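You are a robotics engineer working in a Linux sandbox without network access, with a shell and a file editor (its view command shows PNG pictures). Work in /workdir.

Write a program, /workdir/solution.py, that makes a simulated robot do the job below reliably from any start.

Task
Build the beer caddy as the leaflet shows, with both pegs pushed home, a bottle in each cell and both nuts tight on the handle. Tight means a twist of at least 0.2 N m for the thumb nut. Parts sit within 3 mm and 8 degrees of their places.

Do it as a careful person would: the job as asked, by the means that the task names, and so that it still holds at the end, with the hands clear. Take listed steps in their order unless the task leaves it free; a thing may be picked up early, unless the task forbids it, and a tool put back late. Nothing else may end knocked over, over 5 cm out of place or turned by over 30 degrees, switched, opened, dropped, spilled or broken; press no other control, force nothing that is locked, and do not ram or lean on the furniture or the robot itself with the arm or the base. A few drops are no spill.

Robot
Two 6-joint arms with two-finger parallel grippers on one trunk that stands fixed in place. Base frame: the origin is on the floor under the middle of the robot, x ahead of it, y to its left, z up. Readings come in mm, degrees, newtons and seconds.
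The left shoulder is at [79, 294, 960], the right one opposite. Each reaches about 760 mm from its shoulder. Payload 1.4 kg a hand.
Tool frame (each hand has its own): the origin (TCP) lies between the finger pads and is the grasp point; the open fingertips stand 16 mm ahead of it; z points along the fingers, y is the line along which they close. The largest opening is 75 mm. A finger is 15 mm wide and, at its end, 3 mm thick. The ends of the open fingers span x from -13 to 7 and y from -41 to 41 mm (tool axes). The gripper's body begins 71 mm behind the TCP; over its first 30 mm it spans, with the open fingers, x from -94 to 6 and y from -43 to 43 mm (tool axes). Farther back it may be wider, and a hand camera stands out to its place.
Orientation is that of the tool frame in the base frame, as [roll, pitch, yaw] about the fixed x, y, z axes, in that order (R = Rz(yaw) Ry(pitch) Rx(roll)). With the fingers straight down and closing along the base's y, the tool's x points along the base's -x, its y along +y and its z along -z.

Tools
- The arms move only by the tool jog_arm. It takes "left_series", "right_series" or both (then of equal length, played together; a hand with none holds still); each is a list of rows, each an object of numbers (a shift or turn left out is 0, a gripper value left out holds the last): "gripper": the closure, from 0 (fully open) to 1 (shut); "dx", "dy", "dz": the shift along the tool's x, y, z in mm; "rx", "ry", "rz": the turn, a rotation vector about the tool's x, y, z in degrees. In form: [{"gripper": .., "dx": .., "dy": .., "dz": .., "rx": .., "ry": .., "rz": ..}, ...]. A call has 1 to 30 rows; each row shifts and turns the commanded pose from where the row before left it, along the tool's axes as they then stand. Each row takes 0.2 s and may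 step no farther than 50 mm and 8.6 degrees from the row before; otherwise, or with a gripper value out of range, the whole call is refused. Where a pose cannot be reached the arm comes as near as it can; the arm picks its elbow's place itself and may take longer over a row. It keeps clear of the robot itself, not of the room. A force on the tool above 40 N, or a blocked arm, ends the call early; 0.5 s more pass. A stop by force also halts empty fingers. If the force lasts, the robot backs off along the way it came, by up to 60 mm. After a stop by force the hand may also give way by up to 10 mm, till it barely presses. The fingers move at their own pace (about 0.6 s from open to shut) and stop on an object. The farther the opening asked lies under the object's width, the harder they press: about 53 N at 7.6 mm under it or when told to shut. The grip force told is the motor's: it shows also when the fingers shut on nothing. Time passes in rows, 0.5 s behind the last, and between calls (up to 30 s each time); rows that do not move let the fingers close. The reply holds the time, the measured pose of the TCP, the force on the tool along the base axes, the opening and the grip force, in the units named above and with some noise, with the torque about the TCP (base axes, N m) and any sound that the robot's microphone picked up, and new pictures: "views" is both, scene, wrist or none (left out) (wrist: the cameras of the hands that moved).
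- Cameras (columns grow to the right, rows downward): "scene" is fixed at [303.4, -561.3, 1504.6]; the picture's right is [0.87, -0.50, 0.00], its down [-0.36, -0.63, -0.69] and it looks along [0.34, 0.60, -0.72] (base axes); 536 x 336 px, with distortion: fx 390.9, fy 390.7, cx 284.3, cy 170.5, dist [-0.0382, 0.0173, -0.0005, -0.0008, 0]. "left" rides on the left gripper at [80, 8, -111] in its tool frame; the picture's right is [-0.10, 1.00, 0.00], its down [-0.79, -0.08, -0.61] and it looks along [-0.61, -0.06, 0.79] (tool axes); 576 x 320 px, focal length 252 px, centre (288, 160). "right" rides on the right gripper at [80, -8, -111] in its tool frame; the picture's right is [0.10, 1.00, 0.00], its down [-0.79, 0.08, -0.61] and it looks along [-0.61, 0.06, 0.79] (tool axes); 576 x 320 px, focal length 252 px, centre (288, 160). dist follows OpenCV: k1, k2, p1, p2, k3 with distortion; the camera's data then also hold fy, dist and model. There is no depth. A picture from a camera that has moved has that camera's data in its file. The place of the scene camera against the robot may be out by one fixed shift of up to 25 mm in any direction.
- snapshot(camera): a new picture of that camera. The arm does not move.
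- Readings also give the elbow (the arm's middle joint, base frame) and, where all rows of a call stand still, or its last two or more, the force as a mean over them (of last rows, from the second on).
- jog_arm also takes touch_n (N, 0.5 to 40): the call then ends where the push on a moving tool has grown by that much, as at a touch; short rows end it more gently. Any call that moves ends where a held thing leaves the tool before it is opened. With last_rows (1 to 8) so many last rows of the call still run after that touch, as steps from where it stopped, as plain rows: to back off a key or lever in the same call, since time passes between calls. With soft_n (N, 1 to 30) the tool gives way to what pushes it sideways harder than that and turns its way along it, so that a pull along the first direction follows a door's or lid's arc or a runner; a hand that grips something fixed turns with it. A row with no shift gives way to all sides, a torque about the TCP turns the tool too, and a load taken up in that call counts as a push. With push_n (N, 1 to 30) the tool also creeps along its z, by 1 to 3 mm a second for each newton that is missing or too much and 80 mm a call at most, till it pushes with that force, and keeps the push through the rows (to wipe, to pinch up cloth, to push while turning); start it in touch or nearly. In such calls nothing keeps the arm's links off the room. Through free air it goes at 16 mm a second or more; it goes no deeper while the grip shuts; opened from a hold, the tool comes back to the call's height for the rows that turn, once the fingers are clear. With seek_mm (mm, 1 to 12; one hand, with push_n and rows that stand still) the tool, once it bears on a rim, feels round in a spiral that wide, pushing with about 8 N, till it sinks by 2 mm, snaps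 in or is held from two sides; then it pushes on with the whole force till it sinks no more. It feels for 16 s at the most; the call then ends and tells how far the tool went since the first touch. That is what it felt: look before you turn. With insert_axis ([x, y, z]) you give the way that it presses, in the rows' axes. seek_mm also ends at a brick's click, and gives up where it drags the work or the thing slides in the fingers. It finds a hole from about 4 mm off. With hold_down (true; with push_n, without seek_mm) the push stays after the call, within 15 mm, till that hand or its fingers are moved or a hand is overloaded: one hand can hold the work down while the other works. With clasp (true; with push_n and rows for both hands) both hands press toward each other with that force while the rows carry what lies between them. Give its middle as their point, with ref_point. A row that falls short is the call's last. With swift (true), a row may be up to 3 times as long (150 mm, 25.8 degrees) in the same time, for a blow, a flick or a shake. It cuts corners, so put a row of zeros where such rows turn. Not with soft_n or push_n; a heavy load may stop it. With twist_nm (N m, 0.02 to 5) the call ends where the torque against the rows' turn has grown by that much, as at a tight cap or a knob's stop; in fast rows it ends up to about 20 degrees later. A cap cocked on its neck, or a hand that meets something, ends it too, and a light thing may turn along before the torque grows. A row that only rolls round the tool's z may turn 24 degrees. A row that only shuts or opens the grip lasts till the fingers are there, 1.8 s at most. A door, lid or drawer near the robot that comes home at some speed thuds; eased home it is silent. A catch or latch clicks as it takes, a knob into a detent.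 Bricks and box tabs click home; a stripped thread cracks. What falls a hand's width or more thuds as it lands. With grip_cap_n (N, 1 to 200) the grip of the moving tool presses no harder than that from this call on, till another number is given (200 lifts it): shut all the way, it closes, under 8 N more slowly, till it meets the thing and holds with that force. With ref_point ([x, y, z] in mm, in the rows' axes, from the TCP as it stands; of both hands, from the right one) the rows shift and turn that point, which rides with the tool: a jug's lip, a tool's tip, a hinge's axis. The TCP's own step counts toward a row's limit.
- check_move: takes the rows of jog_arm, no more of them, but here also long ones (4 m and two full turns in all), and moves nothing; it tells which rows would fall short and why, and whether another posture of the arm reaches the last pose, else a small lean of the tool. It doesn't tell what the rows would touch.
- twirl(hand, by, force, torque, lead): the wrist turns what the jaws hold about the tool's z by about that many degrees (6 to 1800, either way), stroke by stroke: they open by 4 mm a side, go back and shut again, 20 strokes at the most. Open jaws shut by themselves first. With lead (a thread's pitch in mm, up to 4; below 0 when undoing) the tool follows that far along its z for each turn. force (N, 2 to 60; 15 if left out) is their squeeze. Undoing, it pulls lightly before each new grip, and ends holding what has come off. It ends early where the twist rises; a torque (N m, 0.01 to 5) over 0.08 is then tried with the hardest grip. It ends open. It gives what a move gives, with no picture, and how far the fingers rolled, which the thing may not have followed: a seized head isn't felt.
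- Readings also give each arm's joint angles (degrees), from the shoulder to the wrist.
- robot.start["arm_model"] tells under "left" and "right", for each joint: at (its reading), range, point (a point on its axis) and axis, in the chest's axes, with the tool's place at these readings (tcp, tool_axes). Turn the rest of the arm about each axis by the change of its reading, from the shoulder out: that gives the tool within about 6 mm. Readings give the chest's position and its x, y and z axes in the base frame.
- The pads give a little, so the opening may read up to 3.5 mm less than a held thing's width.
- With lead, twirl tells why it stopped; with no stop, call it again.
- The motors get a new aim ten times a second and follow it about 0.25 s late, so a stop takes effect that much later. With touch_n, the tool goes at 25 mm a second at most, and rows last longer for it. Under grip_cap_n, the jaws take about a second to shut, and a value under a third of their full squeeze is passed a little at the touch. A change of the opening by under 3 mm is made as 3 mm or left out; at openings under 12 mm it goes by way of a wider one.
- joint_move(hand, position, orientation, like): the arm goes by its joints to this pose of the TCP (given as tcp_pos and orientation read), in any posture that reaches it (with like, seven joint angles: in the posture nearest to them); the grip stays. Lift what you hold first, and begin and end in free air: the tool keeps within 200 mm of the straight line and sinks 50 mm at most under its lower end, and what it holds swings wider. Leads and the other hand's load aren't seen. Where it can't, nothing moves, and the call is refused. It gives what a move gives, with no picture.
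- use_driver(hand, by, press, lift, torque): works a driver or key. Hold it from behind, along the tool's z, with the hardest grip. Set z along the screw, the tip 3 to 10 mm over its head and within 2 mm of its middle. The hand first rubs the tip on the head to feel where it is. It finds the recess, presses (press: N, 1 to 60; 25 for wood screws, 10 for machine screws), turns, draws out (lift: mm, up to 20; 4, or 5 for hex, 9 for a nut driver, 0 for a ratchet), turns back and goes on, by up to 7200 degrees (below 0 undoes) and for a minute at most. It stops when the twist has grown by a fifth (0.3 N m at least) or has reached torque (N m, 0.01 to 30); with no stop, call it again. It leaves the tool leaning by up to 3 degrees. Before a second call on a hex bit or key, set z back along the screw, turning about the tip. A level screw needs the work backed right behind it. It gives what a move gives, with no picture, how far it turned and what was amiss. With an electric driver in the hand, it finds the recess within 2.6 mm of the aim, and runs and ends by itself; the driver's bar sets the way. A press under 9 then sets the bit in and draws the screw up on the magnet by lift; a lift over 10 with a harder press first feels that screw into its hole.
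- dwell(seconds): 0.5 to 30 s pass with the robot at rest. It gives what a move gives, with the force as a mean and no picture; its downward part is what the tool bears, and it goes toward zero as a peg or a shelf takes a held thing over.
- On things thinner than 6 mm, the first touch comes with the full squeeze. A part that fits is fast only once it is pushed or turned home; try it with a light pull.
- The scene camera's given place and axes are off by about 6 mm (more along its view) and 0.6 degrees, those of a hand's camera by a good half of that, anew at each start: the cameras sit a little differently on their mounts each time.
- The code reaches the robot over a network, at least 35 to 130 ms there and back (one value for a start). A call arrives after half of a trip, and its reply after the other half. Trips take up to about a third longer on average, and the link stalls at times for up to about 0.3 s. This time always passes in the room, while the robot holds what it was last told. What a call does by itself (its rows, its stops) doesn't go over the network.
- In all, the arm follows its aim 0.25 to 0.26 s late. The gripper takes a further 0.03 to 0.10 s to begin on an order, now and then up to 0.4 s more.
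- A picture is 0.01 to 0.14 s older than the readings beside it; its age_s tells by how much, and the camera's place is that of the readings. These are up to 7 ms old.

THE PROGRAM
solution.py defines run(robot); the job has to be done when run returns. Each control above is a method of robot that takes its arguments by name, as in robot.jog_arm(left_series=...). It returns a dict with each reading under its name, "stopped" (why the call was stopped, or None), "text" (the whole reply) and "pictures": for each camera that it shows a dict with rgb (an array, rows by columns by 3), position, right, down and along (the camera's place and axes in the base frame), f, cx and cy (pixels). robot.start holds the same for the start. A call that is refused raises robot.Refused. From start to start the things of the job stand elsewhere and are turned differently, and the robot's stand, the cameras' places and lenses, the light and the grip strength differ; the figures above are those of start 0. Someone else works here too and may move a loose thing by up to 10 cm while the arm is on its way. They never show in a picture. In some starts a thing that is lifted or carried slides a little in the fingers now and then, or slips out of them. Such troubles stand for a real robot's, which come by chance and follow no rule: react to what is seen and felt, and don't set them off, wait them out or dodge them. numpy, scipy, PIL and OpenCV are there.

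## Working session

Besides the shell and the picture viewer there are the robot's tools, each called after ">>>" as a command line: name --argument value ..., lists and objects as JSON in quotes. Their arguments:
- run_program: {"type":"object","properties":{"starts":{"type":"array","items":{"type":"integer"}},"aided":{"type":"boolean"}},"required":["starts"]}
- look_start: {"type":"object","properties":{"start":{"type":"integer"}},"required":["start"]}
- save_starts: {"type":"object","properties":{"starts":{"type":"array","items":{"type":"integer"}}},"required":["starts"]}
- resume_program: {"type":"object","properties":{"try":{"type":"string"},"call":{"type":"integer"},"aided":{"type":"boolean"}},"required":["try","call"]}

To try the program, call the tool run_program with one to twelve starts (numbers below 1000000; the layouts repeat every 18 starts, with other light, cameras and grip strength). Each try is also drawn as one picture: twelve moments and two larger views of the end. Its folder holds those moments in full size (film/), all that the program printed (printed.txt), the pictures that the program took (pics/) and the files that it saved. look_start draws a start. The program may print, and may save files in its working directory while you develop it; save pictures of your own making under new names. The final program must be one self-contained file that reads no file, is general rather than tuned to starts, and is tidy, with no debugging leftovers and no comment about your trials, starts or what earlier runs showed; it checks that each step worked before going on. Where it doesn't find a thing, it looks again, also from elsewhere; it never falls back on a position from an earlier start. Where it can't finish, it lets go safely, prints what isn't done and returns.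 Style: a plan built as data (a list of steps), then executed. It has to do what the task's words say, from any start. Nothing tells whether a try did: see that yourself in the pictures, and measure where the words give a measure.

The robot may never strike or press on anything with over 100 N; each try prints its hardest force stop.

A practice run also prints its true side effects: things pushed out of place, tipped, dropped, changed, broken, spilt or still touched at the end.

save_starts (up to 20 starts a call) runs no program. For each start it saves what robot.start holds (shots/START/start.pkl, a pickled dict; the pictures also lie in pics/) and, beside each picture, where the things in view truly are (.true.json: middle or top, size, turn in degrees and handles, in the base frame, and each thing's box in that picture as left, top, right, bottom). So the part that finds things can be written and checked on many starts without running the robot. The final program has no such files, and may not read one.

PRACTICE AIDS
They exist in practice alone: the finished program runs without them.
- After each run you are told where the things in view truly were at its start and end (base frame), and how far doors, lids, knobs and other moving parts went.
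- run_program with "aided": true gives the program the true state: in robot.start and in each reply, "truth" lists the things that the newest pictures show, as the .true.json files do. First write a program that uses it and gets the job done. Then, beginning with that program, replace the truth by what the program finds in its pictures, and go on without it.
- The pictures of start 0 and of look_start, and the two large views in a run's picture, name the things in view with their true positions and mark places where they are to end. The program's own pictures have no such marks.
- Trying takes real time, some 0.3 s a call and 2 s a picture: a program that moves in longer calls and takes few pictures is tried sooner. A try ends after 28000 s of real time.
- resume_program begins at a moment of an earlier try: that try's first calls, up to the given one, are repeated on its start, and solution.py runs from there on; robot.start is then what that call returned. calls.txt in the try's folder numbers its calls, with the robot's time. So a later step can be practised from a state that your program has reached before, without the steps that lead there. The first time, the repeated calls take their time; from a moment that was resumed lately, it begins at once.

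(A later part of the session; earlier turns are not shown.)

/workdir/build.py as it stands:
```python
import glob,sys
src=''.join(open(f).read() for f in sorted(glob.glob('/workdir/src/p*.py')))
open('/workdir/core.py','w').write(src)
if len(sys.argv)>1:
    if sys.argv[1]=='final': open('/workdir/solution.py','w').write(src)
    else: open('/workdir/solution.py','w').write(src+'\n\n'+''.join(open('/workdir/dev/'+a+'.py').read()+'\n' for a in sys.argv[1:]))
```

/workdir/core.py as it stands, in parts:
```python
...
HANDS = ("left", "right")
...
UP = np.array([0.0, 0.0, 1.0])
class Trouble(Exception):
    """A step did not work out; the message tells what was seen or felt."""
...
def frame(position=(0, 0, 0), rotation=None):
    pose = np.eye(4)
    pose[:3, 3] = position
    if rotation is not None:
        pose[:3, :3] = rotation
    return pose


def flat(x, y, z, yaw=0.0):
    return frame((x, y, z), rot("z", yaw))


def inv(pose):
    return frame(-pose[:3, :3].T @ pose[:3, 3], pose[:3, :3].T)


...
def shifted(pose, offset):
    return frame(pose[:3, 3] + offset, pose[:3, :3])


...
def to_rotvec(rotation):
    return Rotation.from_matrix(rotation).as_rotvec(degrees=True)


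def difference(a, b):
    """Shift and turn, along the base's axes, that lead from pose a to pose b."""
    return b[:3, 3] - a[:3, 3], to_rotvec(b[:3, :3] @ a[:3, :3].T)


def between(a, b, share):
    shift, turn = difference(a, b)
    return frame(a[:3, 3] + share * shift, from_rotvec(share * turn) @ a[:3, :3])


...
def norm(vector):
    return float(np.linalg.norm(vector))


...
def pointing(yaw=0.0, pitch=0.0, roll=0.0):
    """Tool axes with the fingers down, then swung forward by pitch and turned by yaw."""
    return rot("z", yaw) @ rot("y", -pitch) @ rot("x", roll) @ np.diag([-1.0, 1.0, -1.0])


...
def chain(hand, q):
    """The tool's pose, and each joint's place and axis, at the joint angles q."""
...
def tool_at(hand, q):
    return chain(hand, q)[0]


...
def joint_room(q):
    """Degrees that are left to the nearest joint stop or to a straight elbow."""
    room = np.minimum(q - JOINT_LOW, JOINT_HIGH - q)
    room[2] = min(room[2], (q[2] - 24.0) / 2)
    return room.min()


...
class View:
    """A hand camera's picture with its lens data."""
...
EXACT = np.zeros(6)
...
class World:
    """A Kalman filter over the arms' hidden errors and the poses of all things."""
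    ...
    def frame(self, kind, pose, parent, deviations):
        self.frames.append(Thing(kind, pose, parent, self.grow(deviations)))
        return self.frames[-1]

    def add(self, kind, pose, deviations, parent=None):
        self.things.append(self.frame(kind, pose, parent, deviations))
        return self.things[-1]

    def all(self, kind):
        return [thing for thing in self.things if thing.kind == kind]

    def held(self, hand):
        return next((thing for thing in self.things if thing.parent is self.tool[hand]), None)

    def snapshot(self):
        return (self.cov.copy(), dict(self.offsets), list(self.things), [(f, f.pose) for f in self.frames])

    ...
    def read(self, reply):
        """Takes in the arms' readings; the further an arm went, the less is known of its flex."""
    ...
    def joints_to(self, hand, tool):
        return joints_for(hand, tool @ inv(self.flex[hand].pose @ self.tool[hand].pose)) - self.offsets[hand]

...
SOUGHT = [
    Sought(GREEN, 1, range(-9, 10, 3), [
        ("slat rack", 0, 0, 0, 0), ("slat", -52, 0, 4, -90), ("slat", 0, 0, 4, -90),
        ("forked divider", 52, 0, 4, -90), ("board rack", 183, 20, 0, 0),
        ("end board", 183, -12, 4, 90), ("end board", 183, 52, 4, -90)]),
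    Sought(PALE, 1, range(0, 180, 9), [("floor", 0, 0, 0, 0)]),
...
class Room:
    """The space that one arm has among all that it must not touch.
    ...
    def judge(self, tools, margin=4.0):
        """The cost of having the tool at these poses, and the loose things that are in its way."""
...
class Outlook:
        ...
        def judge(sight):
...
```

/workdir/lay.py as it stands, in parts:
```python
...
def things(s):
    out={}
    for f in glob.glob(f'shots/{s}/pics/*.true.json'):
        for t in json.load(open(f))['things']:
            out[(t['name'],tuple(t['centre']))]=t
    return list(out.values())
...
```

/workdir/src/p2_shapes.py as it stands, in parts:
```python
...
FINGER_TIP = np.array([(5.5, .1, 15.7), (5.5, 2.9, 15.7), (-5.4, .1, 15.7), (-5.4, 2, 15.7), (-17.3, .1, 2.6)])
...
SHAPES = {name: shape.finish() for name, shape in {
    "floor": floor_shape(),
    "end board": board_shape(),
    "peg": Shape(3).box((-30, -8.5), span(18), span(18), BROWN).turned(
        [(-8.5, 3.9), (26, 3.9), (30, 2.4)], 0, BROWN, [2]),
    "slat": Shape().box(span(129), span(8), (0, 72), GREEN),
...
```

View /workdir/v/a.png

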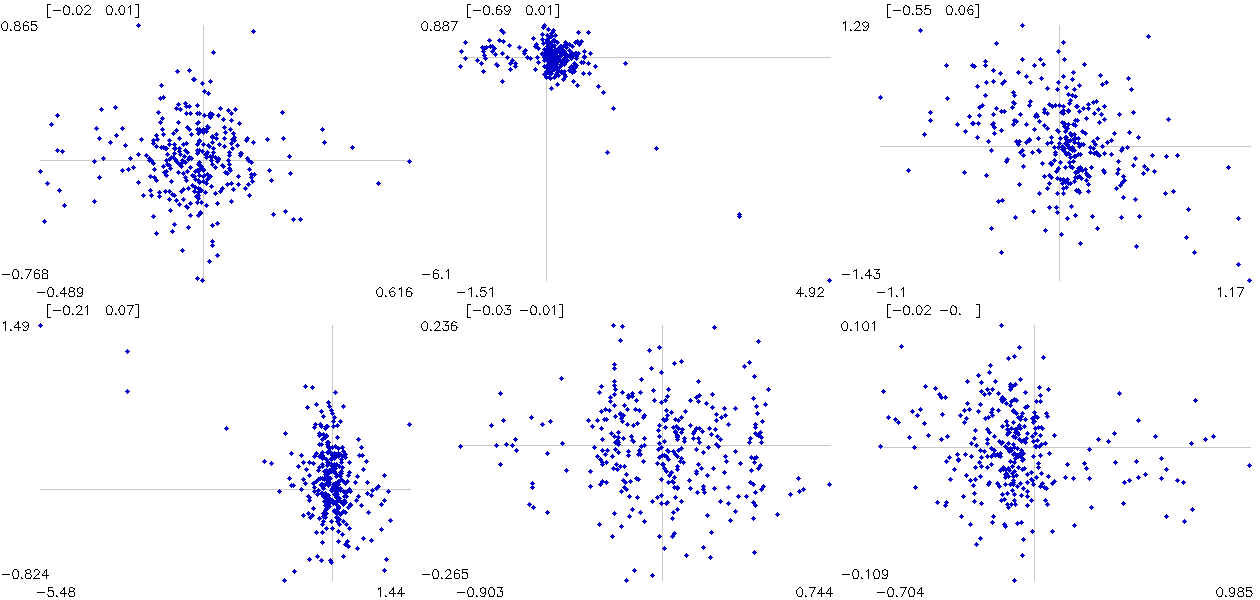

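```bash
cd /workdir; cat > src/p7_motion.py <<'E'


# ---------------------------------------------------------------- moving the arms

FRICTION = np.array([0.27, 0.85, 0.45, 0.55, 0.5, 0.55])  # degrees by which each joint trails its aim
STIFFNESS = np.array([1.4, 1.4, 1.4, 0.3, 0.18, 0.18])  # N m for each degree that it trails beyond that


class Lag:
    """Learns how far each joint trails its aim: a sag, and a friction against its way."""

    def __init__(self):
        self.values = np.c_[np.zeros(6), FRICTION]
        self.cov = np.tile(np.diag([0.4, 0.15]) ** 2, (6, 1, 1))

    def expected(self, ways):
        return self.values[:, 0] + self.values[:, 1] * ways

    def age(self, degrees):
        self.cov += np.diag([0.04, 0.012]) ** 2 * degrees

    def learn(self, ways, lags):
        for joint in np.nonzero(ways)[0]:
            row = np.array([1.0, ways[joint]])
            gain = self.cov[joint] @ row / (row @ self.cov[joint] @ row + 0.12 ** 2)
            self.values[joint] += gain * (lags[joint] - row @ self.values[joint])
            self.cov[joint] -= np.outer(gain, row @ self.cov[joint])


def eased(count):
    shares = np.arange(1, count + 1) / count
    return shares ** 2 * (3 - 2 * shares)


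def stretch(start, end, mm, degrees=3.0):
    """Poses from one to another, no farther apart than so many mm and degrees."""
    shift, turn = difference(start, end)
    count = int(max(norm(shift) / mm, norm(turn) / degrees)) + 1
    return [between(start, end, share) for share in np.arange(1, count + 1) / count]


class Arms:
    """Turns wanted poses into rows for the robot, and keeps the world up with the readings."""

    def __init__(self, robot):
        self.robot, self.world, self.reply = robot, World(), robot.start
        self.world.read(robot.start)
        self.aim = dict(self.world.joints)
        self.lag = {hand: Lag() for hand in HANDS}

    def tool(self, hand):
        return self.world.pose(self.world.tool[hand])

    def force(self, hand):
        return np.array(self.reply[hand + "_ft_force"])

    def rows(self, hand, aims):
        """Rows that lead through these aims; a step that is too long for one row is split."""
        rows, pose = [], tool_at(hand, self.aim[hand])
        for joints in aims:
            for after in stretch(pose, tool_at(hand, joints), 49.5, 8.5):
                step, pose = inv(pose) @ after, after
                values = map(float, (*step[:3, 3], *to_rotvec(step[:3, :3])))
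                rows.append(dict(zip(("dx", "dy", "dz", "rx", "ry", "rz"), values)))
        self.aim[hand] = aims[-1]
        return rows

    def send(self, aims, opening=None, **options):
        """Plays each hand's list of aims; gives the reason if the robot stopped early."""
        series = {hand: self.rows(hand, joints) for hand, joints in aims.items()}
        count = max(map(len, series.values()))
        for rows in series.values():
            rows += [{"dx": 0.0} for _ in range(count - len(rows))]
            if opening is not None:
                rows[0]["gripper"] = float(np.clip(1 - opening / 75, 0, 1))
        for first in range(0, count, 30):
            self.reply = self.robot.jog_arm(
                **{hand + "_series": rows[first:first + 30] for hand, rows in series.items()}, **options)
            self.world.read(self.reply)
            if self.reply["stopped"]:
                self.aim.update({hand: self.world.joints[hand] for hand in aims})
                return self.reply["stopped"]
        return None

    def steer(self, hand, way, pushes=None):
        """Aims that make the joints pass through the angles of a way, pushing with these forces (N)."""
        aims, now, ways = [], self.world.joints[hand], np.zeros(6)
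        for number, joints in enumerate(way):
            moving = np.abs(joints - now) > 0.05
            ways, now = np.where(moving, np.sign(joints - now), ways), np.where(moving, joints, now)
            aims.append(joints + self.lag[hand].expected(ways))
            if pushes is not None:
                tool, places, axes = chain(hand, joints)
                aims[-1] += np.cross(axes, tool[:3, 3] - places) @ pushes[number] / 1000 / STIFFNESS
        return aims, ways

    def follow(self, hand, way, opening=None, free=True):
        """Leads the joints along a way; in free air, this also tells how they lag."""
        before = self.world.joints[hand]
        aims, ways = self.steer(hand, list(way) + [way[-1]])
        stop = self.send({hand: aims}, opening)
        if stop:
            raise Trouble(f"the {hand} arm was stopped: {stop}")
        after = self.world.joints[hand]
        self.lag[hand].age(norm(after - before))
        if free:
            self.lag[hand].learn(ways * ((after - before) * ways > 0.15), aims[-1] - after)

    def line(self, hand, *tools, mm=10.0, opening=None, free=True):
        """Moves the tool in straight lines through these poses, by so many mm a row."""
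        corners = (self.tool(hand),) + tools
        poses = [pose for start, end in zip(corners, tools) for pose in stretch(start, end, mm, 0.3 * mm)]
        self.follow(hand, [self.world.joints_to(hand, pose) for pose in poses], opening, free)

    def travel(self, hand, joints, opening=None, **room):
        """Goes to these joint angles by a free way."""
        widest = max(self.world.opening[hand], opening or 0)
        corners = Room(self.world, hand, widest, **room).way(self.world.joints[hand], joints)
        speed, way = 0.6 if self.world.held(hand) else 0.9, []
        for start, end in zip(corners, corners[1:]):
            poses = [tool_at(hand, angles) for angles in np.linspace(start, end, 9)]
            steps = [difference(a, b) for a, b in zip(poses, poses[1:])]
            rows = 8 * max(max(norm(shift) / 49, norm(turn) / 8.4) for shift, turn in steps) / speed
            way += list(start + np.outer(eased(int(1.4 * rows) + 2), end - start))
        self.follow(hand, way, opening)

    def grip(self, hand, opening, **options):
        """Opens or shuts the fingers where the hand stands; gives the opening that they have reached."""
        self.send({hand: [self.aim[hand]] * 2}, opening, **options)
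        return self.world.opening[hand]

    def picture(self, hand):
        return View(self.robot.snapshot(camera=hand)["pictures"][hand])
E
cat > src/p8_handling.py <<'E'


# ---------------------------------------------------------------- how each part is held and where it goes

def pinch(x, y, tip_z, yaw, pitch):
    """The tool's pose that has the pads' ends at (x, y) and the lowest fingertip at tip_z."""
    turn = pointing(yaw, pitch)
    place = np.array([x, y, 0.0]) - 9 * turn[:, 2]
    place[2] = tip_z - (FINGER_TIP @ turn.T)[:, 2].min()
    return frame(place, turn)


def raised(pose, mm):
    return shifted(pose, mm * UP)


def backed(tool, mm=50.0):
    return tool @ frame((0, 0, -mm))


def peg_pinch(yaw, pitch):
    """One finger on the end of the peg's head, the other on its shoulder, just over the shaft."""
    return backed(frame((-19.25, 0, 0), pointing(yaw, pitch)), 20.5)


# width: between the fingers; play: how much wider they open; rise: the lift that frees the part;
# turns: the turns about z that leave it the same; grips: (cost, the tool's pose in the part's frame).
Handling = namedtuple("Handling", "width play rise turns grips")
ROUND = tuple(range(0, 360, 15))
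HANDLING = {
    "floor": Handling(19.6, 8, 0, (0, 180), [
        (pitch / 100, pinch(82.2, 0, 10, yaw, pitch)) for yaw in (90, 270) for pitch in (10, 25, 38, 48)]),
    "end board": Handling(12, 18, 45, (0,), [
        (pitch / 100, pinch(0, 0, 172, yaw, pitch)) for yaw in (90, 270) for pitch in (25, 35, 45, 55, 70, 85)]),
    "peg": Handling(21.5, 14, 35, (0,), [
        (abs(pitch - 32) / 60, peg_pinch(yaw, pitch)) for yaw in (90, 270) for pitch in (10, 20, 30, 40)]),
    "slat": Handling(8, 16, 40, (0, 180), [
        (abs(pitch - 15) / 60, pinch(-x, 0, 57, 0, pitch)) for pitch, x in ((0, 44), (10, 28), (20, 12), (27, 0))]),
    "notched divider": Handling(6, 16, 40, (0, 180), [
        (pitch / 60, pinch(x, 0, 57, 0, pitch)) for pitch in (0, 10, 20, 30) for x in (-20, 20)]),
    "forked divider": Handling(6, 16, 40, (0, 180), [
        (pitch / 60, pinch(-x, 0, 51, 0, pitch)) for pitch, x in ((0, 44), (10, 28), (20, 12))]),
    "bottle": Handling(30, 20, 35, ROUND, [
        (abs(pitch - 45) / 100, pinch(0, 0, 150, 0, pitch)) for pitch in (30, 45, 60, 72)]),
    "handle": Handling(26, 18, 35, (0, 180), [
        (pitch / 100, pinch(0, 0, 3, 0, pitch)) for pitch in (5, 15, 25, 35, 43)]),
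    "nut": Handling(25, 18, 35, ROUND, [
        (pitch / 60, pinch(0, 0, 3, 0, pitch)) for pitch in (5, 15, 25, 35, 43)]),
}

# A place on the caddy: the part's pose in the floor's frame, the way in which it goes in, how far
# from its place it first meets the caddy, and how far from its place it is let go.
Seat = namedtuple("Seat", "kind pose way entry release")
BOARD_SEATS = [Seat("end board", flat(66 * end, 0, 4, 90 + 90 * end), -UP, 20, 0) for end in (-1, 1)]
PEG_SEATS = [Seat("peg", flat(83.5 * end, 0, 14, 90 + 90 * end), np.array([-end, 0, 0]), 38.5, 18) for end in (-1, 1)]
SLAT_SEATS = [Seat("slat", flat(0, 64.6 * side, 24), -UP, 84, 0) for side in (-1, 1)]
NOTCHED_SEAT = Seat("notched divider", flat(0, 0, 16, 90), -UP, 80, 0)
FORKED_SEAT = Seat("forked divider", flat(0, 0, 24), -UP, 64, 48)
BOTTLE_SEATS = [Seat("bottle", flat(31.5 * end, 31.8 * side, 24), -UP, 72, 0) for side in (-1, 1) for end in (-1, 1)]
HANDLE_SEAT = Seat("handle", flat(0, 0, 209), -UP, 32, 0)
NUT_SEATS = [Seat("nut", flat(66 * end, 0, 225), -UP, 16, 0) for end in (-1, 1)]

# One way to do half of a move: the tool's poses, and the part's pose with the turn that was chosen.
Half = namedtuple("Half", "cost blockers pose tools")
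Move = namedtuple("Move", "cost hand thing grip take give")


def short_of(seat, mm):
    """The part's pose, in the floor's frame, while it has still so far to go."""
    return shifted(seat.pose, -mm * seat.way)


def best_half(room, poses, tools_for):
    """The cheapest of some like poses of a part; tools_for gives the tool's poses for one of them."""
    def spare(pose):
        return min(joint_room(room.world.joints_to(room.hand, tool)) for tool in tools_for(pose))

    def twist(pose):
        joints = room.world.joints_to(room.hand, tools_for(pose)[0])
        return (abs(joints[5]) + abs(joints[4] - 90)) / 300

    best = Half(np.inf, [], None, None)
    for pose in sorted((pose for pose in poses if spare(pose) >= 2.5), key=twist):
        if twist(pose) + 0.45 < best.cost:
            cost, blockers = room.judge(tools_for(pose))
            best = min(best, Half(cost + twist(pose), blockers, pose, tools_for(pose)), key=lambda half: half.cost)
    return best


def alike(kind, pose):
    return [pose @ flat(0, 0, 0, turn) for turn in HANDLING[kind].turns]


def on_bench(room, kind, pose, grip):
    """The best way to take a part from this pose with this grip, or to set it down there."""
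    rise = HANDLING[kind].rise
    return best_half(room, alike(kind, pose), lambda at: [backed(at @ grip), at @ grip, raised(at @ grip, rise)])


def on_caddy(room, floor, seat, grip):
    """The best way to lead a part to its seat with this grip."""
    def tools_for(pose):
        tools = [floor @ shifted(pose, -mm * seat.way) @ grip
                 for mm in (seat.entry + 20, (seat.entry + seat.release) / 2, seat.release)]
        return tools + [backed(tools[-1], 25)]

    return best_half(room, alike(seat.kind, seat.pose), tools_for)


def gripper_room(world, hand, kind, **room):
    handling = HANDLING[kind]
    return Room(world, hand, handling.width + handling.play, loaded=False, alone=True, **room)
E
python build.py; cat > t9.py <<'E'
from tr import *
import sys,time
def mkworld(X0,Y0):
    r=pickle.load(open('shots/0/start.pkl','rb')); w=World(); w.read(r)
    w.bench=flat(X0-183,Y0+50,740)
    for k,*p in SOUGHT[0].members: w.add(k,w.bench@flat(*p),EXACT,None)
    for k,*p in SOUGHT[2].members: w.add(k,flat(X0-180,Y0-475,740)@flat(*p),EXACT)
    for i in range(4): w.add('bottle',flat(0,0,-500),EXACT)
    for t in w.things[:9]: t.parent=w.frame('x',frame(),None,EXACT)
    return w
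SEATS=BOARD_SEATS+PEG_SEATS+SLAT_SEATS+[NOTCHED_SEAT,FORKED_SEAT]+BOTTLE_SEATS+[HANDLE_SEAT]+NUT_SEATS
def analyse(w,F):
    B=[(SHAPES['floor'],F)]; gone=[]; out=[]
    for seat in SEATS:
        k=seat.kind; racked=[t for t in w.all(k) if t not in gone and k!='bottle']; best=(np.inf,'-')
        for h in HANDS:
            room=gripper_room(w,h,k,ignore=gone+racked[:1],extra=B)
            for i,(c,g) in enumerate(HANDLING[k].grips):
                if racked:
                    c=c+on_bench(room,k,w.pose(racked[0]),g).cost
                    if c==np.inf: continue
                c+=on_caddy(room,F,seat,g).cost
                if c<best[0]: best=(c,h[0]+str(i))
        out.append(best); gone+=racked[:1]; B.append((SHAPES[k],F@seat.pose))
    return out
if __name__=='__main__':
  for X0,Y0 in((645,170),(645,320),(495,170),(495,320)):
    w=mkworld(X0,Y0); print(X0,Y0)
    for x in sorted({max(X0-210,370),max(X0-180,400)}):
      for dy in(-240,-215):
        for yaw in(90,105,120):
            F=flat(x,Y0+dy,740,yaw); o=analyse(w,F)
            print(x,Y0+dy,yaw,' '.join('%3.1f%-2s'%(a,b) for a,b in o),'%.1f'%sum(a for a,b in o),flush=True)
E
time OMP_NUM_THREADS=1 python t9.py
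```

```text
645 170
435 -70 90 2.4l9 1.6l2 inf-  inf-  inf-  2.4l1 1.3r2 inf-  1.0l1 0.9r1 0.5l1 0.7r0 1.2r3 1.6r2 1.6r3 inf
435 -70 105 2.6l10 1.7l2 inf-  inf-  inf-  2.4l1 1.2r2 inf-  0.9l1 1.0r1 0.5l1 0.7r1 1.1l4 1.9r3 1.4l2 inf
435 -70 120 inf-  1.9l2 inf-  inf-  inf-  inf-  1.2r2 inf-  0.7l1 1.1r0 0.6l1 0.8r1 1.0l4 1.9r3 1.3l2 inf
435 -45 90 1.9l9 1.6l2 inf-  inf-  inf-  2.3l1 1.3r2 inf-  0.9l1 0.9r1 0.5l1 0.7r0 1.2r3 1.5r2 1.6l2 inf
435 -45 105 inf-  1.7l2 inf-  inf-  inf-  2.2l1 1.2r2 2.5l1 0.8l1 1.0r1 0.5l1 0.7r1 1.1l4 1.7l4 1.4l2 inf
435 -45 120 inf-  1.8l2 inf-  inf-  inf-  2.2l1 1.2r2 2.3l1 0.7l1 1.0l0 0.6l1 0.8r1 0.9l3 1.6l4 1.3l2 inf
465 -70 90 2.0l9 1.6l2 inf-  inf-  inf-  inf-  1.3r2 inf-  1.2r0 1.0r1 0.5l1 0.7r1 1.3r4 1.7r3 1.7r3 inf
465 -70 105 2.7l11 1.7l2 inf-  inf-  inf-  inf-  1.2r2 inf-  1.0l1 1.1r1 0.5l1 0.7r1 1.2l4 1.9r3 1.5l3 inf
465 -70 120 inf-  1.9l2 inf-  inf-  inf-  inf-  1.2r2 inf-  0.9l1 1.2r1 0.6l1 0.8r1 1.0l4 1.9r3 1.4l3 inf
465 -45 90 1.9l9 1.6l2 inf-  inf-  inf-  2.5l1 1.4r2 inf-  1.0l1 1.0r1 0.5l1 0.7r0 1.3r4 1.7r3 1.7l3 inf
465 -45 105 2.2l10 1.7l2 inf-  inf-  inf-  2.5l1 1.3r2 inf-  0.9l1 1.1r1 0.5l1 0.7r1 1.1l4 1.9r3 1.5l2 inf
465 -45 120 inf-  1.8l2 inf-  inf-  inf-  inf-  1.2r2 inf-  0.8l1 1.2l0 0.5l1 0.8r1 1.0l4 2.0r3 1.3l2 inf
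645 320
435 80 90 1.6l8 1.6l2 inf-  inf-  inf-  1.9l0 1.9r6 1.7l0 0.9l1 1.0r1 0.5l1 0.7r1 1.2l3 1.6l3 1.6l2 inf
435 80 105 1.7l8 1.7l2 inf-  inf-  2.3l1 1.9l0 1.8r6 1.7l0 0.8l1 1.0l0 0.5l1 0.7r1 1.0l2 1.5l3 1.4l2 inf
435 80 120 1.8l8 1.8l2 inf-  inf-  2.0l1 1.9l0 1.6r4 1.6l0 0.7l1 1.0l0 0.5l1 0.7r1 0.8l2 1.4l3 1.3l1 inf
435 105 90 1.6l8 1.6l2 inf-  inf-  inf-  1.9l0 2.2r6 1.7l0 0.9l1 1.1l0 0.6l1 0.7r1 1.2l3 1.5l2 1.6l2 inf
435 105 105 1.7l8 1.7l2 inf-  inf-  2.2l1 1.9l0 1.8r6 1.7l0 0.8l1 1.0l0 0.5l1 0.7r1 1.0l2 1.5l2 1.4l2 inf
435 105 120 1.8l8 1.8l2 inf-  inf-  2.0l1 1.9l0 1.7r6 1.6l0 0.7l1 1.0l0 0.5l1 0.7r1 0.9l2 1.4l2 1.3l1 inf
465 80 90 1.6l8 1.6l2 inf-  inf-  inf-  2.0l0 2.1r6 1.9l0 1.0l1 1.2l0 0.6l1 0.7r1 1.3l4 1.7l3 1.7l3 inf
465 80 105 1.7l8 1.7l2 inf-  inf-  inf-  2.0l0 1.8r6 1.8l0 0.8l1 1.0l0 0.5l1 0.7r1 1.1l3 1.6l3 1.4l2 inf
465 80 120 1.9l8 1.8l2 inf-  inf-  2.5l1 2.0l0 1.7r6 1.8l0 0.7l1 1.0l0 0.5l1 0.7r1 0.9l2 1.5l3 1.3l2 inf
465 105 90 1.6l8 1.6l2 inf-  inf-  inf-  2.0l0 inf-  1.8l0 1.0l1 1.2l0 0.6l1 0.7r1 1.4l4 1.6l3 1.7l3 inf
465 105 105 1.7l8 1.7l2 inf-  inf-  inf-  1.9l0 2.0r6 1.7l0 0.8l1 1.1l0 0.5l1 0.7r1 1.1l3 1.6l3 1.5l2 inf
465 105 120 1.8l8 1.8l2 inf-  inf-  2.2l1 1.9l0 1.8r6 1.7l0 0.8l1 1.0l0 0.5l1 0.7r1 0.9l2 1.5l3 1.4l2 inf
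495 170
370 -70 90 2.1l9 1.4l0 inf-  inf-  inf-  2.1l0 1.1r0 2.2l1 0.8l1 0.9r1 0.5l1 0.7r0 1.0r2 1.5r2 1.4l2 inf
370 -70 105 inf-  1.5l0 inf-  inf-  inf-  2.1l1 1.1r0 2.1l1 0.7l1 0.9l0 0.5l1 0.7r1 0.9l3 1.6l4 1.3l2 inf
370 -70 120 inf-  1.8l0 inf-  inf-  2.4l1 2.1l1 1.1r0 2.0l1 0.6l1 1.0l0 0.6l1 0.8r1 0.9l3 1.5l4 1.2l2 inf
370 -45 90 1.8l8 1.4l0 inf-  inf-  inf-  1.9l0 1.2r0 1.8l0 0.8l1 0.9r1 0.5l1 0.7r0 1.0r2 1.5r2 1.4r2 inf
370 -45 105 inf-  1.5l0 inf-  inf-  2.6l1 2.0l0 1.1r0 1.7l0 0.7l1 0.9l0 0.5l1 0.7r1 0.9l2 1.5l3 1.3l2 inf
370 -45 120 inf-  1.6l0 inf-  inf-  2.2l1 2.0l1 1.1r0 1.7l0 0.6l1 1.0l0 0.6l1 0.8r1 0.8l2 1.5l3 1.2l1 inf
400 -70 90 2.1l9 1.4l0 inf-  inf-  inf-  2.2l1 1.2r0 2.4l1 0.9l1 0.9r1 0.5l1 0.7r0 1.1r2 1.5r2 1.5r2 inf
400 -70 105 inf-  1.5l0 inf-  inf-  inf-  2.1l1 1.2r0 2.3l1 0.7l1 1.0l0 0.5l1 0.7r1 1.0l3 1.6l4 1.3l2 inf
400 -70 120 inf-  1.8l0 inf-  inf-  inf-  2.2l1 1.1r0 2.2l1 0.6l1 1.0l0 0.6l1 0.8r1 0.9l3 1.6l4 1.2l2 inf
400 -45 90 1.9l9 1.4l0 inf-  inf-  inf-  2.1l0 1.3r0 2.2l1 0.9l1 0.9r1 0.5l1 0.7r0 1.1r3 1.5r2 1.4l2 inf
400 -45 105 2.7l9 1.4l0 inf-  inf-  inf-  2.1l1 1.2r0 2.1l1 0.7l1 1.0l0 0.5l1 0.7r1 1.0l3 1.6l4 1.3l2 inf
400 -45 120 inf-  1.6l0 inf-  inf-  2.8l1 2.1l1 1.2r2 2.1l1 0.6l1 1.0l0 0.6l1 0.8r1 0.9l3 1.5l4 1.2l2 inf
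495 320
370 80 90 1.4l6 1.4l0 inf-  inf-  2.0l1 1.9l0 1.8r4 1.6l0 0.9l1 0.9r1 0.5l1 0.6r1 1.0l2 1.4r2 1.5l2 inf
370 80 105 1.5l6 1.4l0 inf-  inf-  2.0l1 1.8l0 1.6r2 1.6l0 0.8l1 0.9r1 0.5l1 0.7r1 0.9l2 1.3l2 1.3l1 inf
370 80 120 1.7l6 1.5l0 inf-  inf-  1.9l1 1.8l0 1.5r2 1.5l0 0.7l1 0.9l0 0.5l1 0.7r1 0.8l1 1.3l2 1.2l1 inf
370 105 90 1.4l6 1.3l0 inf-  inf-  2.0l0 1.9l0 1.9r4 1.7l0 0.9l1 0.9r1 0.6l1 0.6r1 1.1l2 1.4l2 1.5l2 inf
370 105 105 1.5l6 1.4l0 inf-  inf-  2.0l1 1.8l0 1.8r4 1.6l0 0.8l1 1.0r1 0.5l1 0.7r1 0.9l2 1.3l2 1.3l1 inf
370 105 120 1.6l6 1.5l0 inf-  inf-  1.9l0 1.8l0 1.7r4 1.6l0 0.7l1 0.9l0 0.5l1 0.7r1 0.8l1 1.3l2 1.2l1 inf
400 80 90 1.4l6 1.4l0 inf-  inf-  2.2l1 1.9l0 1.9r4 1.7l0 0.9l1 0.9r1 0.5l1 0.6r1 1.1l2 1.4l2 1.5l2 inf
400 80 105 1.5l6 1.4l0 inf-  inf-  2.0l1 1.8l0 1.7r4 1.6l0 0.8l1 1.0r1 0.5l1 0.7r1 0.9l2 1.4l2 1.4l1 inf
400 80 120 1.7l7 1.5l0 inf-  inf-  1.9l1 1.8l0 1.6r4 1.6l0 0.7l1 0.9l0 0.5l1 0.7r1 0.8l2 1.3l2 1.2l1 inf
400 105 90 1.4l6 1.3l0 inf-  inf-  2.1l1 1.9l0 2.2l5 1.7l0 0.9l1 0.9r1 0.5l1 0.6r1 1.1l2 1.4l2 1.6l2 inf
400 105 105 1.5l6 1.4l0 inf-  inf-  2.0l1 1.8l0 1.9r4 1.6l0 0.8l1 1.0l0 0.5l1 0.7r1 0.9l2 1.4l2 1.4l1 inf
400 105 120 1.6l6 1.5l0 inf-  inf-  1.9l1 1.8l0 1.7r4 1.6l0 0.7l1 1.0l0 0.5l1 0.7r1 0.8l2 1.3l2 1.2l1 inf
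real	1m8.089s
user	1m7.503s
sys	0m0.055s
```

```bash
cd /workdir; sed -i 's/38.5, 18) for end/38.5, 22) for end/' src/p8_handling.py; python build.py; python - <<'E'
s=open('t9.py').read()
s=s[:s.index("if __name__")]+'''if __name__=='__main__':
  SEATS=SEATS[:8]
  for X0,Y0 in((645,170),(645,320),(495,170),(495,320)):
    w=mkworld(X0,Y0); print(X0,Y0)
    for x in [max(X0-210,380)]:
      for dy in(-230,-200,-170,-140):
        for yaw in(95,105,115,125,135):
            F=flat(x,Y0+dy,740,yaw); o=analyse(w,F); t=sum(a for a,b in o)
            if sum(a==np.inf for a,b in o)<2: print(x,dy,yaw,' '.join('%3.1f%-3s'%(a,b) for a,b in o),'%.1f'%t,flush=True)
'''
open('t9.py','w').write(s)
E
time OMP_NUM_THREADS=1 python t9.py
```

```text
645 170
435 -200 105 2.1l9  1.7l2  0.8r6  1.1r3  inf-   2.2l1  1.3r2  2.3l1  inf
435 -200 115 3.0l11 1.8l2  0.9r6  1.0r2  inf-   2.1l1  1.2r2  2.2l1  inf
435 -170 105 2.0l8  1.7l2  0.9r6  1.2r3  inf-   2.1l0  1.3r2  2.1l0  inf
435 -170 115 2.2l10 1.7l2  0.9r6  1.0r2  inf-   2.1l1  1.3r2  2.1l0  inf
435 -170 125 inf-   1.8l2  0.9r6  0.9r2  2.3l1  2.1l1  1.3r2  2.1l0  inf
435 -170 135 inf-   2.5l2  1.0r6  0.9r2  2.0l1  2.1l1  1.3r2  2.0l0  inf
435 -140 105 1.8l8  1.7l2  0.9r6  1.3l3  inf-   2.0l0  1.5r4  1.8l0  inf
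435 -140 115 2.0l9  1.7l2  0.8r6  1.0r2  2.4l1  2.0l0  1.4r4  1.8l0  13.1
435 -140 125 inf-   1.8l2  0.9r6  0.9r2  2.0l1  2.0l0  1.4r4  1.7l0  inf
435 -140 135 inf-   2.0l2  0.9r6  0.9r2  1.9l1  2.0l1  1.3r4  1.7l0  inf
645 320
435 -230 95 1.7l8  1.7l2  1.0r6  0.9l2  inf-   1.9l0  1.9r6  1.7l0  inf
435 -230 105 1.7l8  1.7l2  0.9r6  1.0l2  2.2l1  1.9l0  1.8r6  1.7l0  12.9
435 -230 115 1.8l8  1.8l2  0.9r6  1.0l2  2.1l1  1.9l0  1.7r6  1.6l0  12.7
435 -230 125 1.9l8  1.9l2  1.1r5  1.1r2  2.0l1  1.9l0  1.7r6  1.6l0  13.0
435 -230 135 inf-   1.9l2  1.4r5  0.9r2  1.9l1  1.9l0  1.6r6  1.6l0  inf
435 -200 95 1.6l8  1.6l2  1.0r6  inf-   2.4l1  1.9l0  2.4r6  1.7l0  inf
435 -200 105 1.7l8  1.7l2  0.9r6  1.1l3  2.2l1  1.9l0  1.9r6  1.7l0  13.0
435 -200 115 1.7l8  1.8l2  0.9r6  1.0l2  2.1l1  1.9l0  1.8r6  1.6l0  12.7
435 -200 125 1.8l8  1.8l2  0.8r6  1.1l2  2.0l1  1.8l0  1.7r6  1.6l0  12.7
435 -200 135 2.1l8  1.9l2  0.9r6  1.0r2  1.9l1  1.8l0  1.7r6  1.6l0  12.8
435 -170 105 1.7l8  1.7l2  0.9r6  1.1l3  2.3l1  2.0l0  inf-   1.7l0  inf
435 -170 115 1.7l8  1.7l2  0.9r6  1.0l2  2.2l1  1.9l0  2.4r6  1.6l0  13.5
435 -170 125 1.8l8  1.8l2  0.8r6  1.0l2  2.1l1  1.9l0  1.9r6  1.6l0  13.0
435 -170 135 1.9l8  1.9l2  0.9r6  1.1l2  2.1l1  1.8l0  1.8r6  1.6l0  13.1
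435 -140 105 1.7l8  1.6l2  0.9r6  1.2l3  2.3l1  2.0l0  inf-   1.7l0  inf
435 -140 115 1.7l8  1.7l2  0.9r6  0.9l2  2.2l1  2.0l0  inf-   1.6l0  inf
435 -140 125 1.8l8  1.8l2  0.9r6  1.0l2  2.1l1  1.9l0  inf-   1.6l0  inf
435 -140 135 1.8l8  1.9l2  1.0r7  1.1l2  2.1l1  1.8l0  inf-   1.6l0  inf
495 170
380 -230 95 2.2l9  1.4l0  0.9r6  1.0l2  inf-   2.1l0  1.2r0  2.2l1  inf
380 -230 115 inf-   1.6l0  0.9r6  1.0r2  2.7l1  2.1l1  1.1r0  2.1l1  inf
380 -230 125 inf-   1.9l0  1.4r4  1.2l2  2.3l1  2.1l1  1.1r0  2.0l1  inf
380 -200 105 2.4l8  1.4l0  0.8r6  inf-   2.5l1  1.9l0  1.2r0  1.7l0  inf
380 -200 115 inf-   1.5l0  0.9r6  1.3l2  2.3l1  2.0l0  1.2r0  1.7l0  inf
380 -200 125 inf-   1.7l0  0.9r6  1.2l2  2.2l1  2.0l1  1.2r0  1.7l0  inf
380 -200 135 inf-   2.2l0  1.0r6  1.3r2  2.1l1  2.1l1  1.2r0  1.6l0  inf
380 -170 95 1.6l7  1.4l0  0.9r6  inf-   2.5l1  1.9l0  1.3r2  1.7l0  inf
380 -170 105 1.8l8  1.4l0  0.9r6  inf-   2.3l1  1.9l0  1.3r2  1.6l0  inf
380 -170 115 2.2l8  1.5l0  0.8r6  inf-   2.2l1  1.9l0  1.2r2  1.6l0  inf
380 -170 135 inf-   1.8l0  0.9r6  1.5l2  2.1l1  2.0l0  1.2r2  1.5l0  inf
380 -140 95 1.5l6  1.4l0  0.9r6  inf-   2.4l1  1.9l0  1.4r2  1.6l0  inf
380 -140 105 1.7l7  1.4l0  0.9r6  inf-   2.3l1  1.8l0  1.3r2  1.6l0  inf
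380 -140 115 1.9l7  1.5l0  0.8r6  inf-   2.2l1  1.8l0  1.3r2  1.6l0  inf
495 320
380 -230 95 1.4l6  1.4l0  1.0r6  0.9l2  2.0l1  1.9l0  1.8r4  1.6l0  12.0
380 -230 105 1.5l6  1.4l0  0.9r6  1.0l2  2.0l1  1.8l0  1.7r4  1.6l0  11.9
380 -230 115 1.6l6  1.5l0  0.9r6  1.2l1  1.9l1  1.8l0  1.7r4  1.6l0  12.0
380 -230 125 1.7l6  1.5l0  1.0r5  1.2l1  1.9l1  1.8l0  1.6r4  1.5l0  12.3
380 -230 135 inf-   1.6l0  0.9r6  1.3l1  1.8l0  1.7l0  1.6r4  1.5l0  inf
380 -200 95 1.4l6  1.4l0  1.0r6  inf-   2.0l0  1.9l0  2.3l5  1.7l0  inf
380 -200 105 1.5l6  1.4l0  0.9r6  inf-   2.0l1  1.8l0  2.0r4  1.6l0  inf
380 -200 115 1.5l6  1.5l0  0.9r6  1.2l2  1.9l0  1.8l0  1.8r4  1.6l0  12.1
380 -200 125 1.6l6  1.5l0  0.8r6  1.2l1  1.9l0  1.8l0  1.7r4  1.6l0  12.1
380 -200 135 1.8l6  1.6l0  0.9r6  1.3l1  1.8l0  1.7l0  1.7r4  1.5l0  12.3
380 -170 95 1.4l6  1.3l0  1.0r6  inf-   2.0l0  1.9l0  2.2l5  1.8l0  inf
380 -170 105 1.4l6  1.4l0  1.0r6  inf-   2.0l0  1.9l0  2.3l5  1.8l0  inf
380 -170 115 1.5l6  1.4l0  0.9r6  inf-   1.9l0  1.8l0  2.4l5  1.7l0  inf
380 -170 125 1.5l6  1.5l0  0.8r6  inf-   1.9l0  1.8l0  2.4l5  1.7l0  inf
380 -170 135 1.7l6  1.6l0  0.9r6  inf-   1.8l0  1.7l0  2.2r7  1.7l0  inf
380 -140 95 1.4l6  1.3l0  1.0r6  inf-   2.0l0  1.9l0  2.2l5  1.8l0  inf
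380 -140 105 1.4l6  1.4l0  1.0r6  inf-   2.0l0  1.9l0  2.3l5  1.8l0  inf
380 -140 115 1.5l6  1.4l0  0.9r6  inf-   1.9l0  2.0l0  2.4l5  1.8l0  inf
380 -140 125 1.5l6  1.5l0  0.9r6  inf-   1.9l0  2.0l0  2.4l5  1.7l0  inf
380 -140 135 1.6l6  1.5l0  0.9r6  inf-   1.8l0  2.0l0  2.4l5  1.7l0  inf
real	0m16.181s
user	0m16.011s
sys	0m0.075s
```

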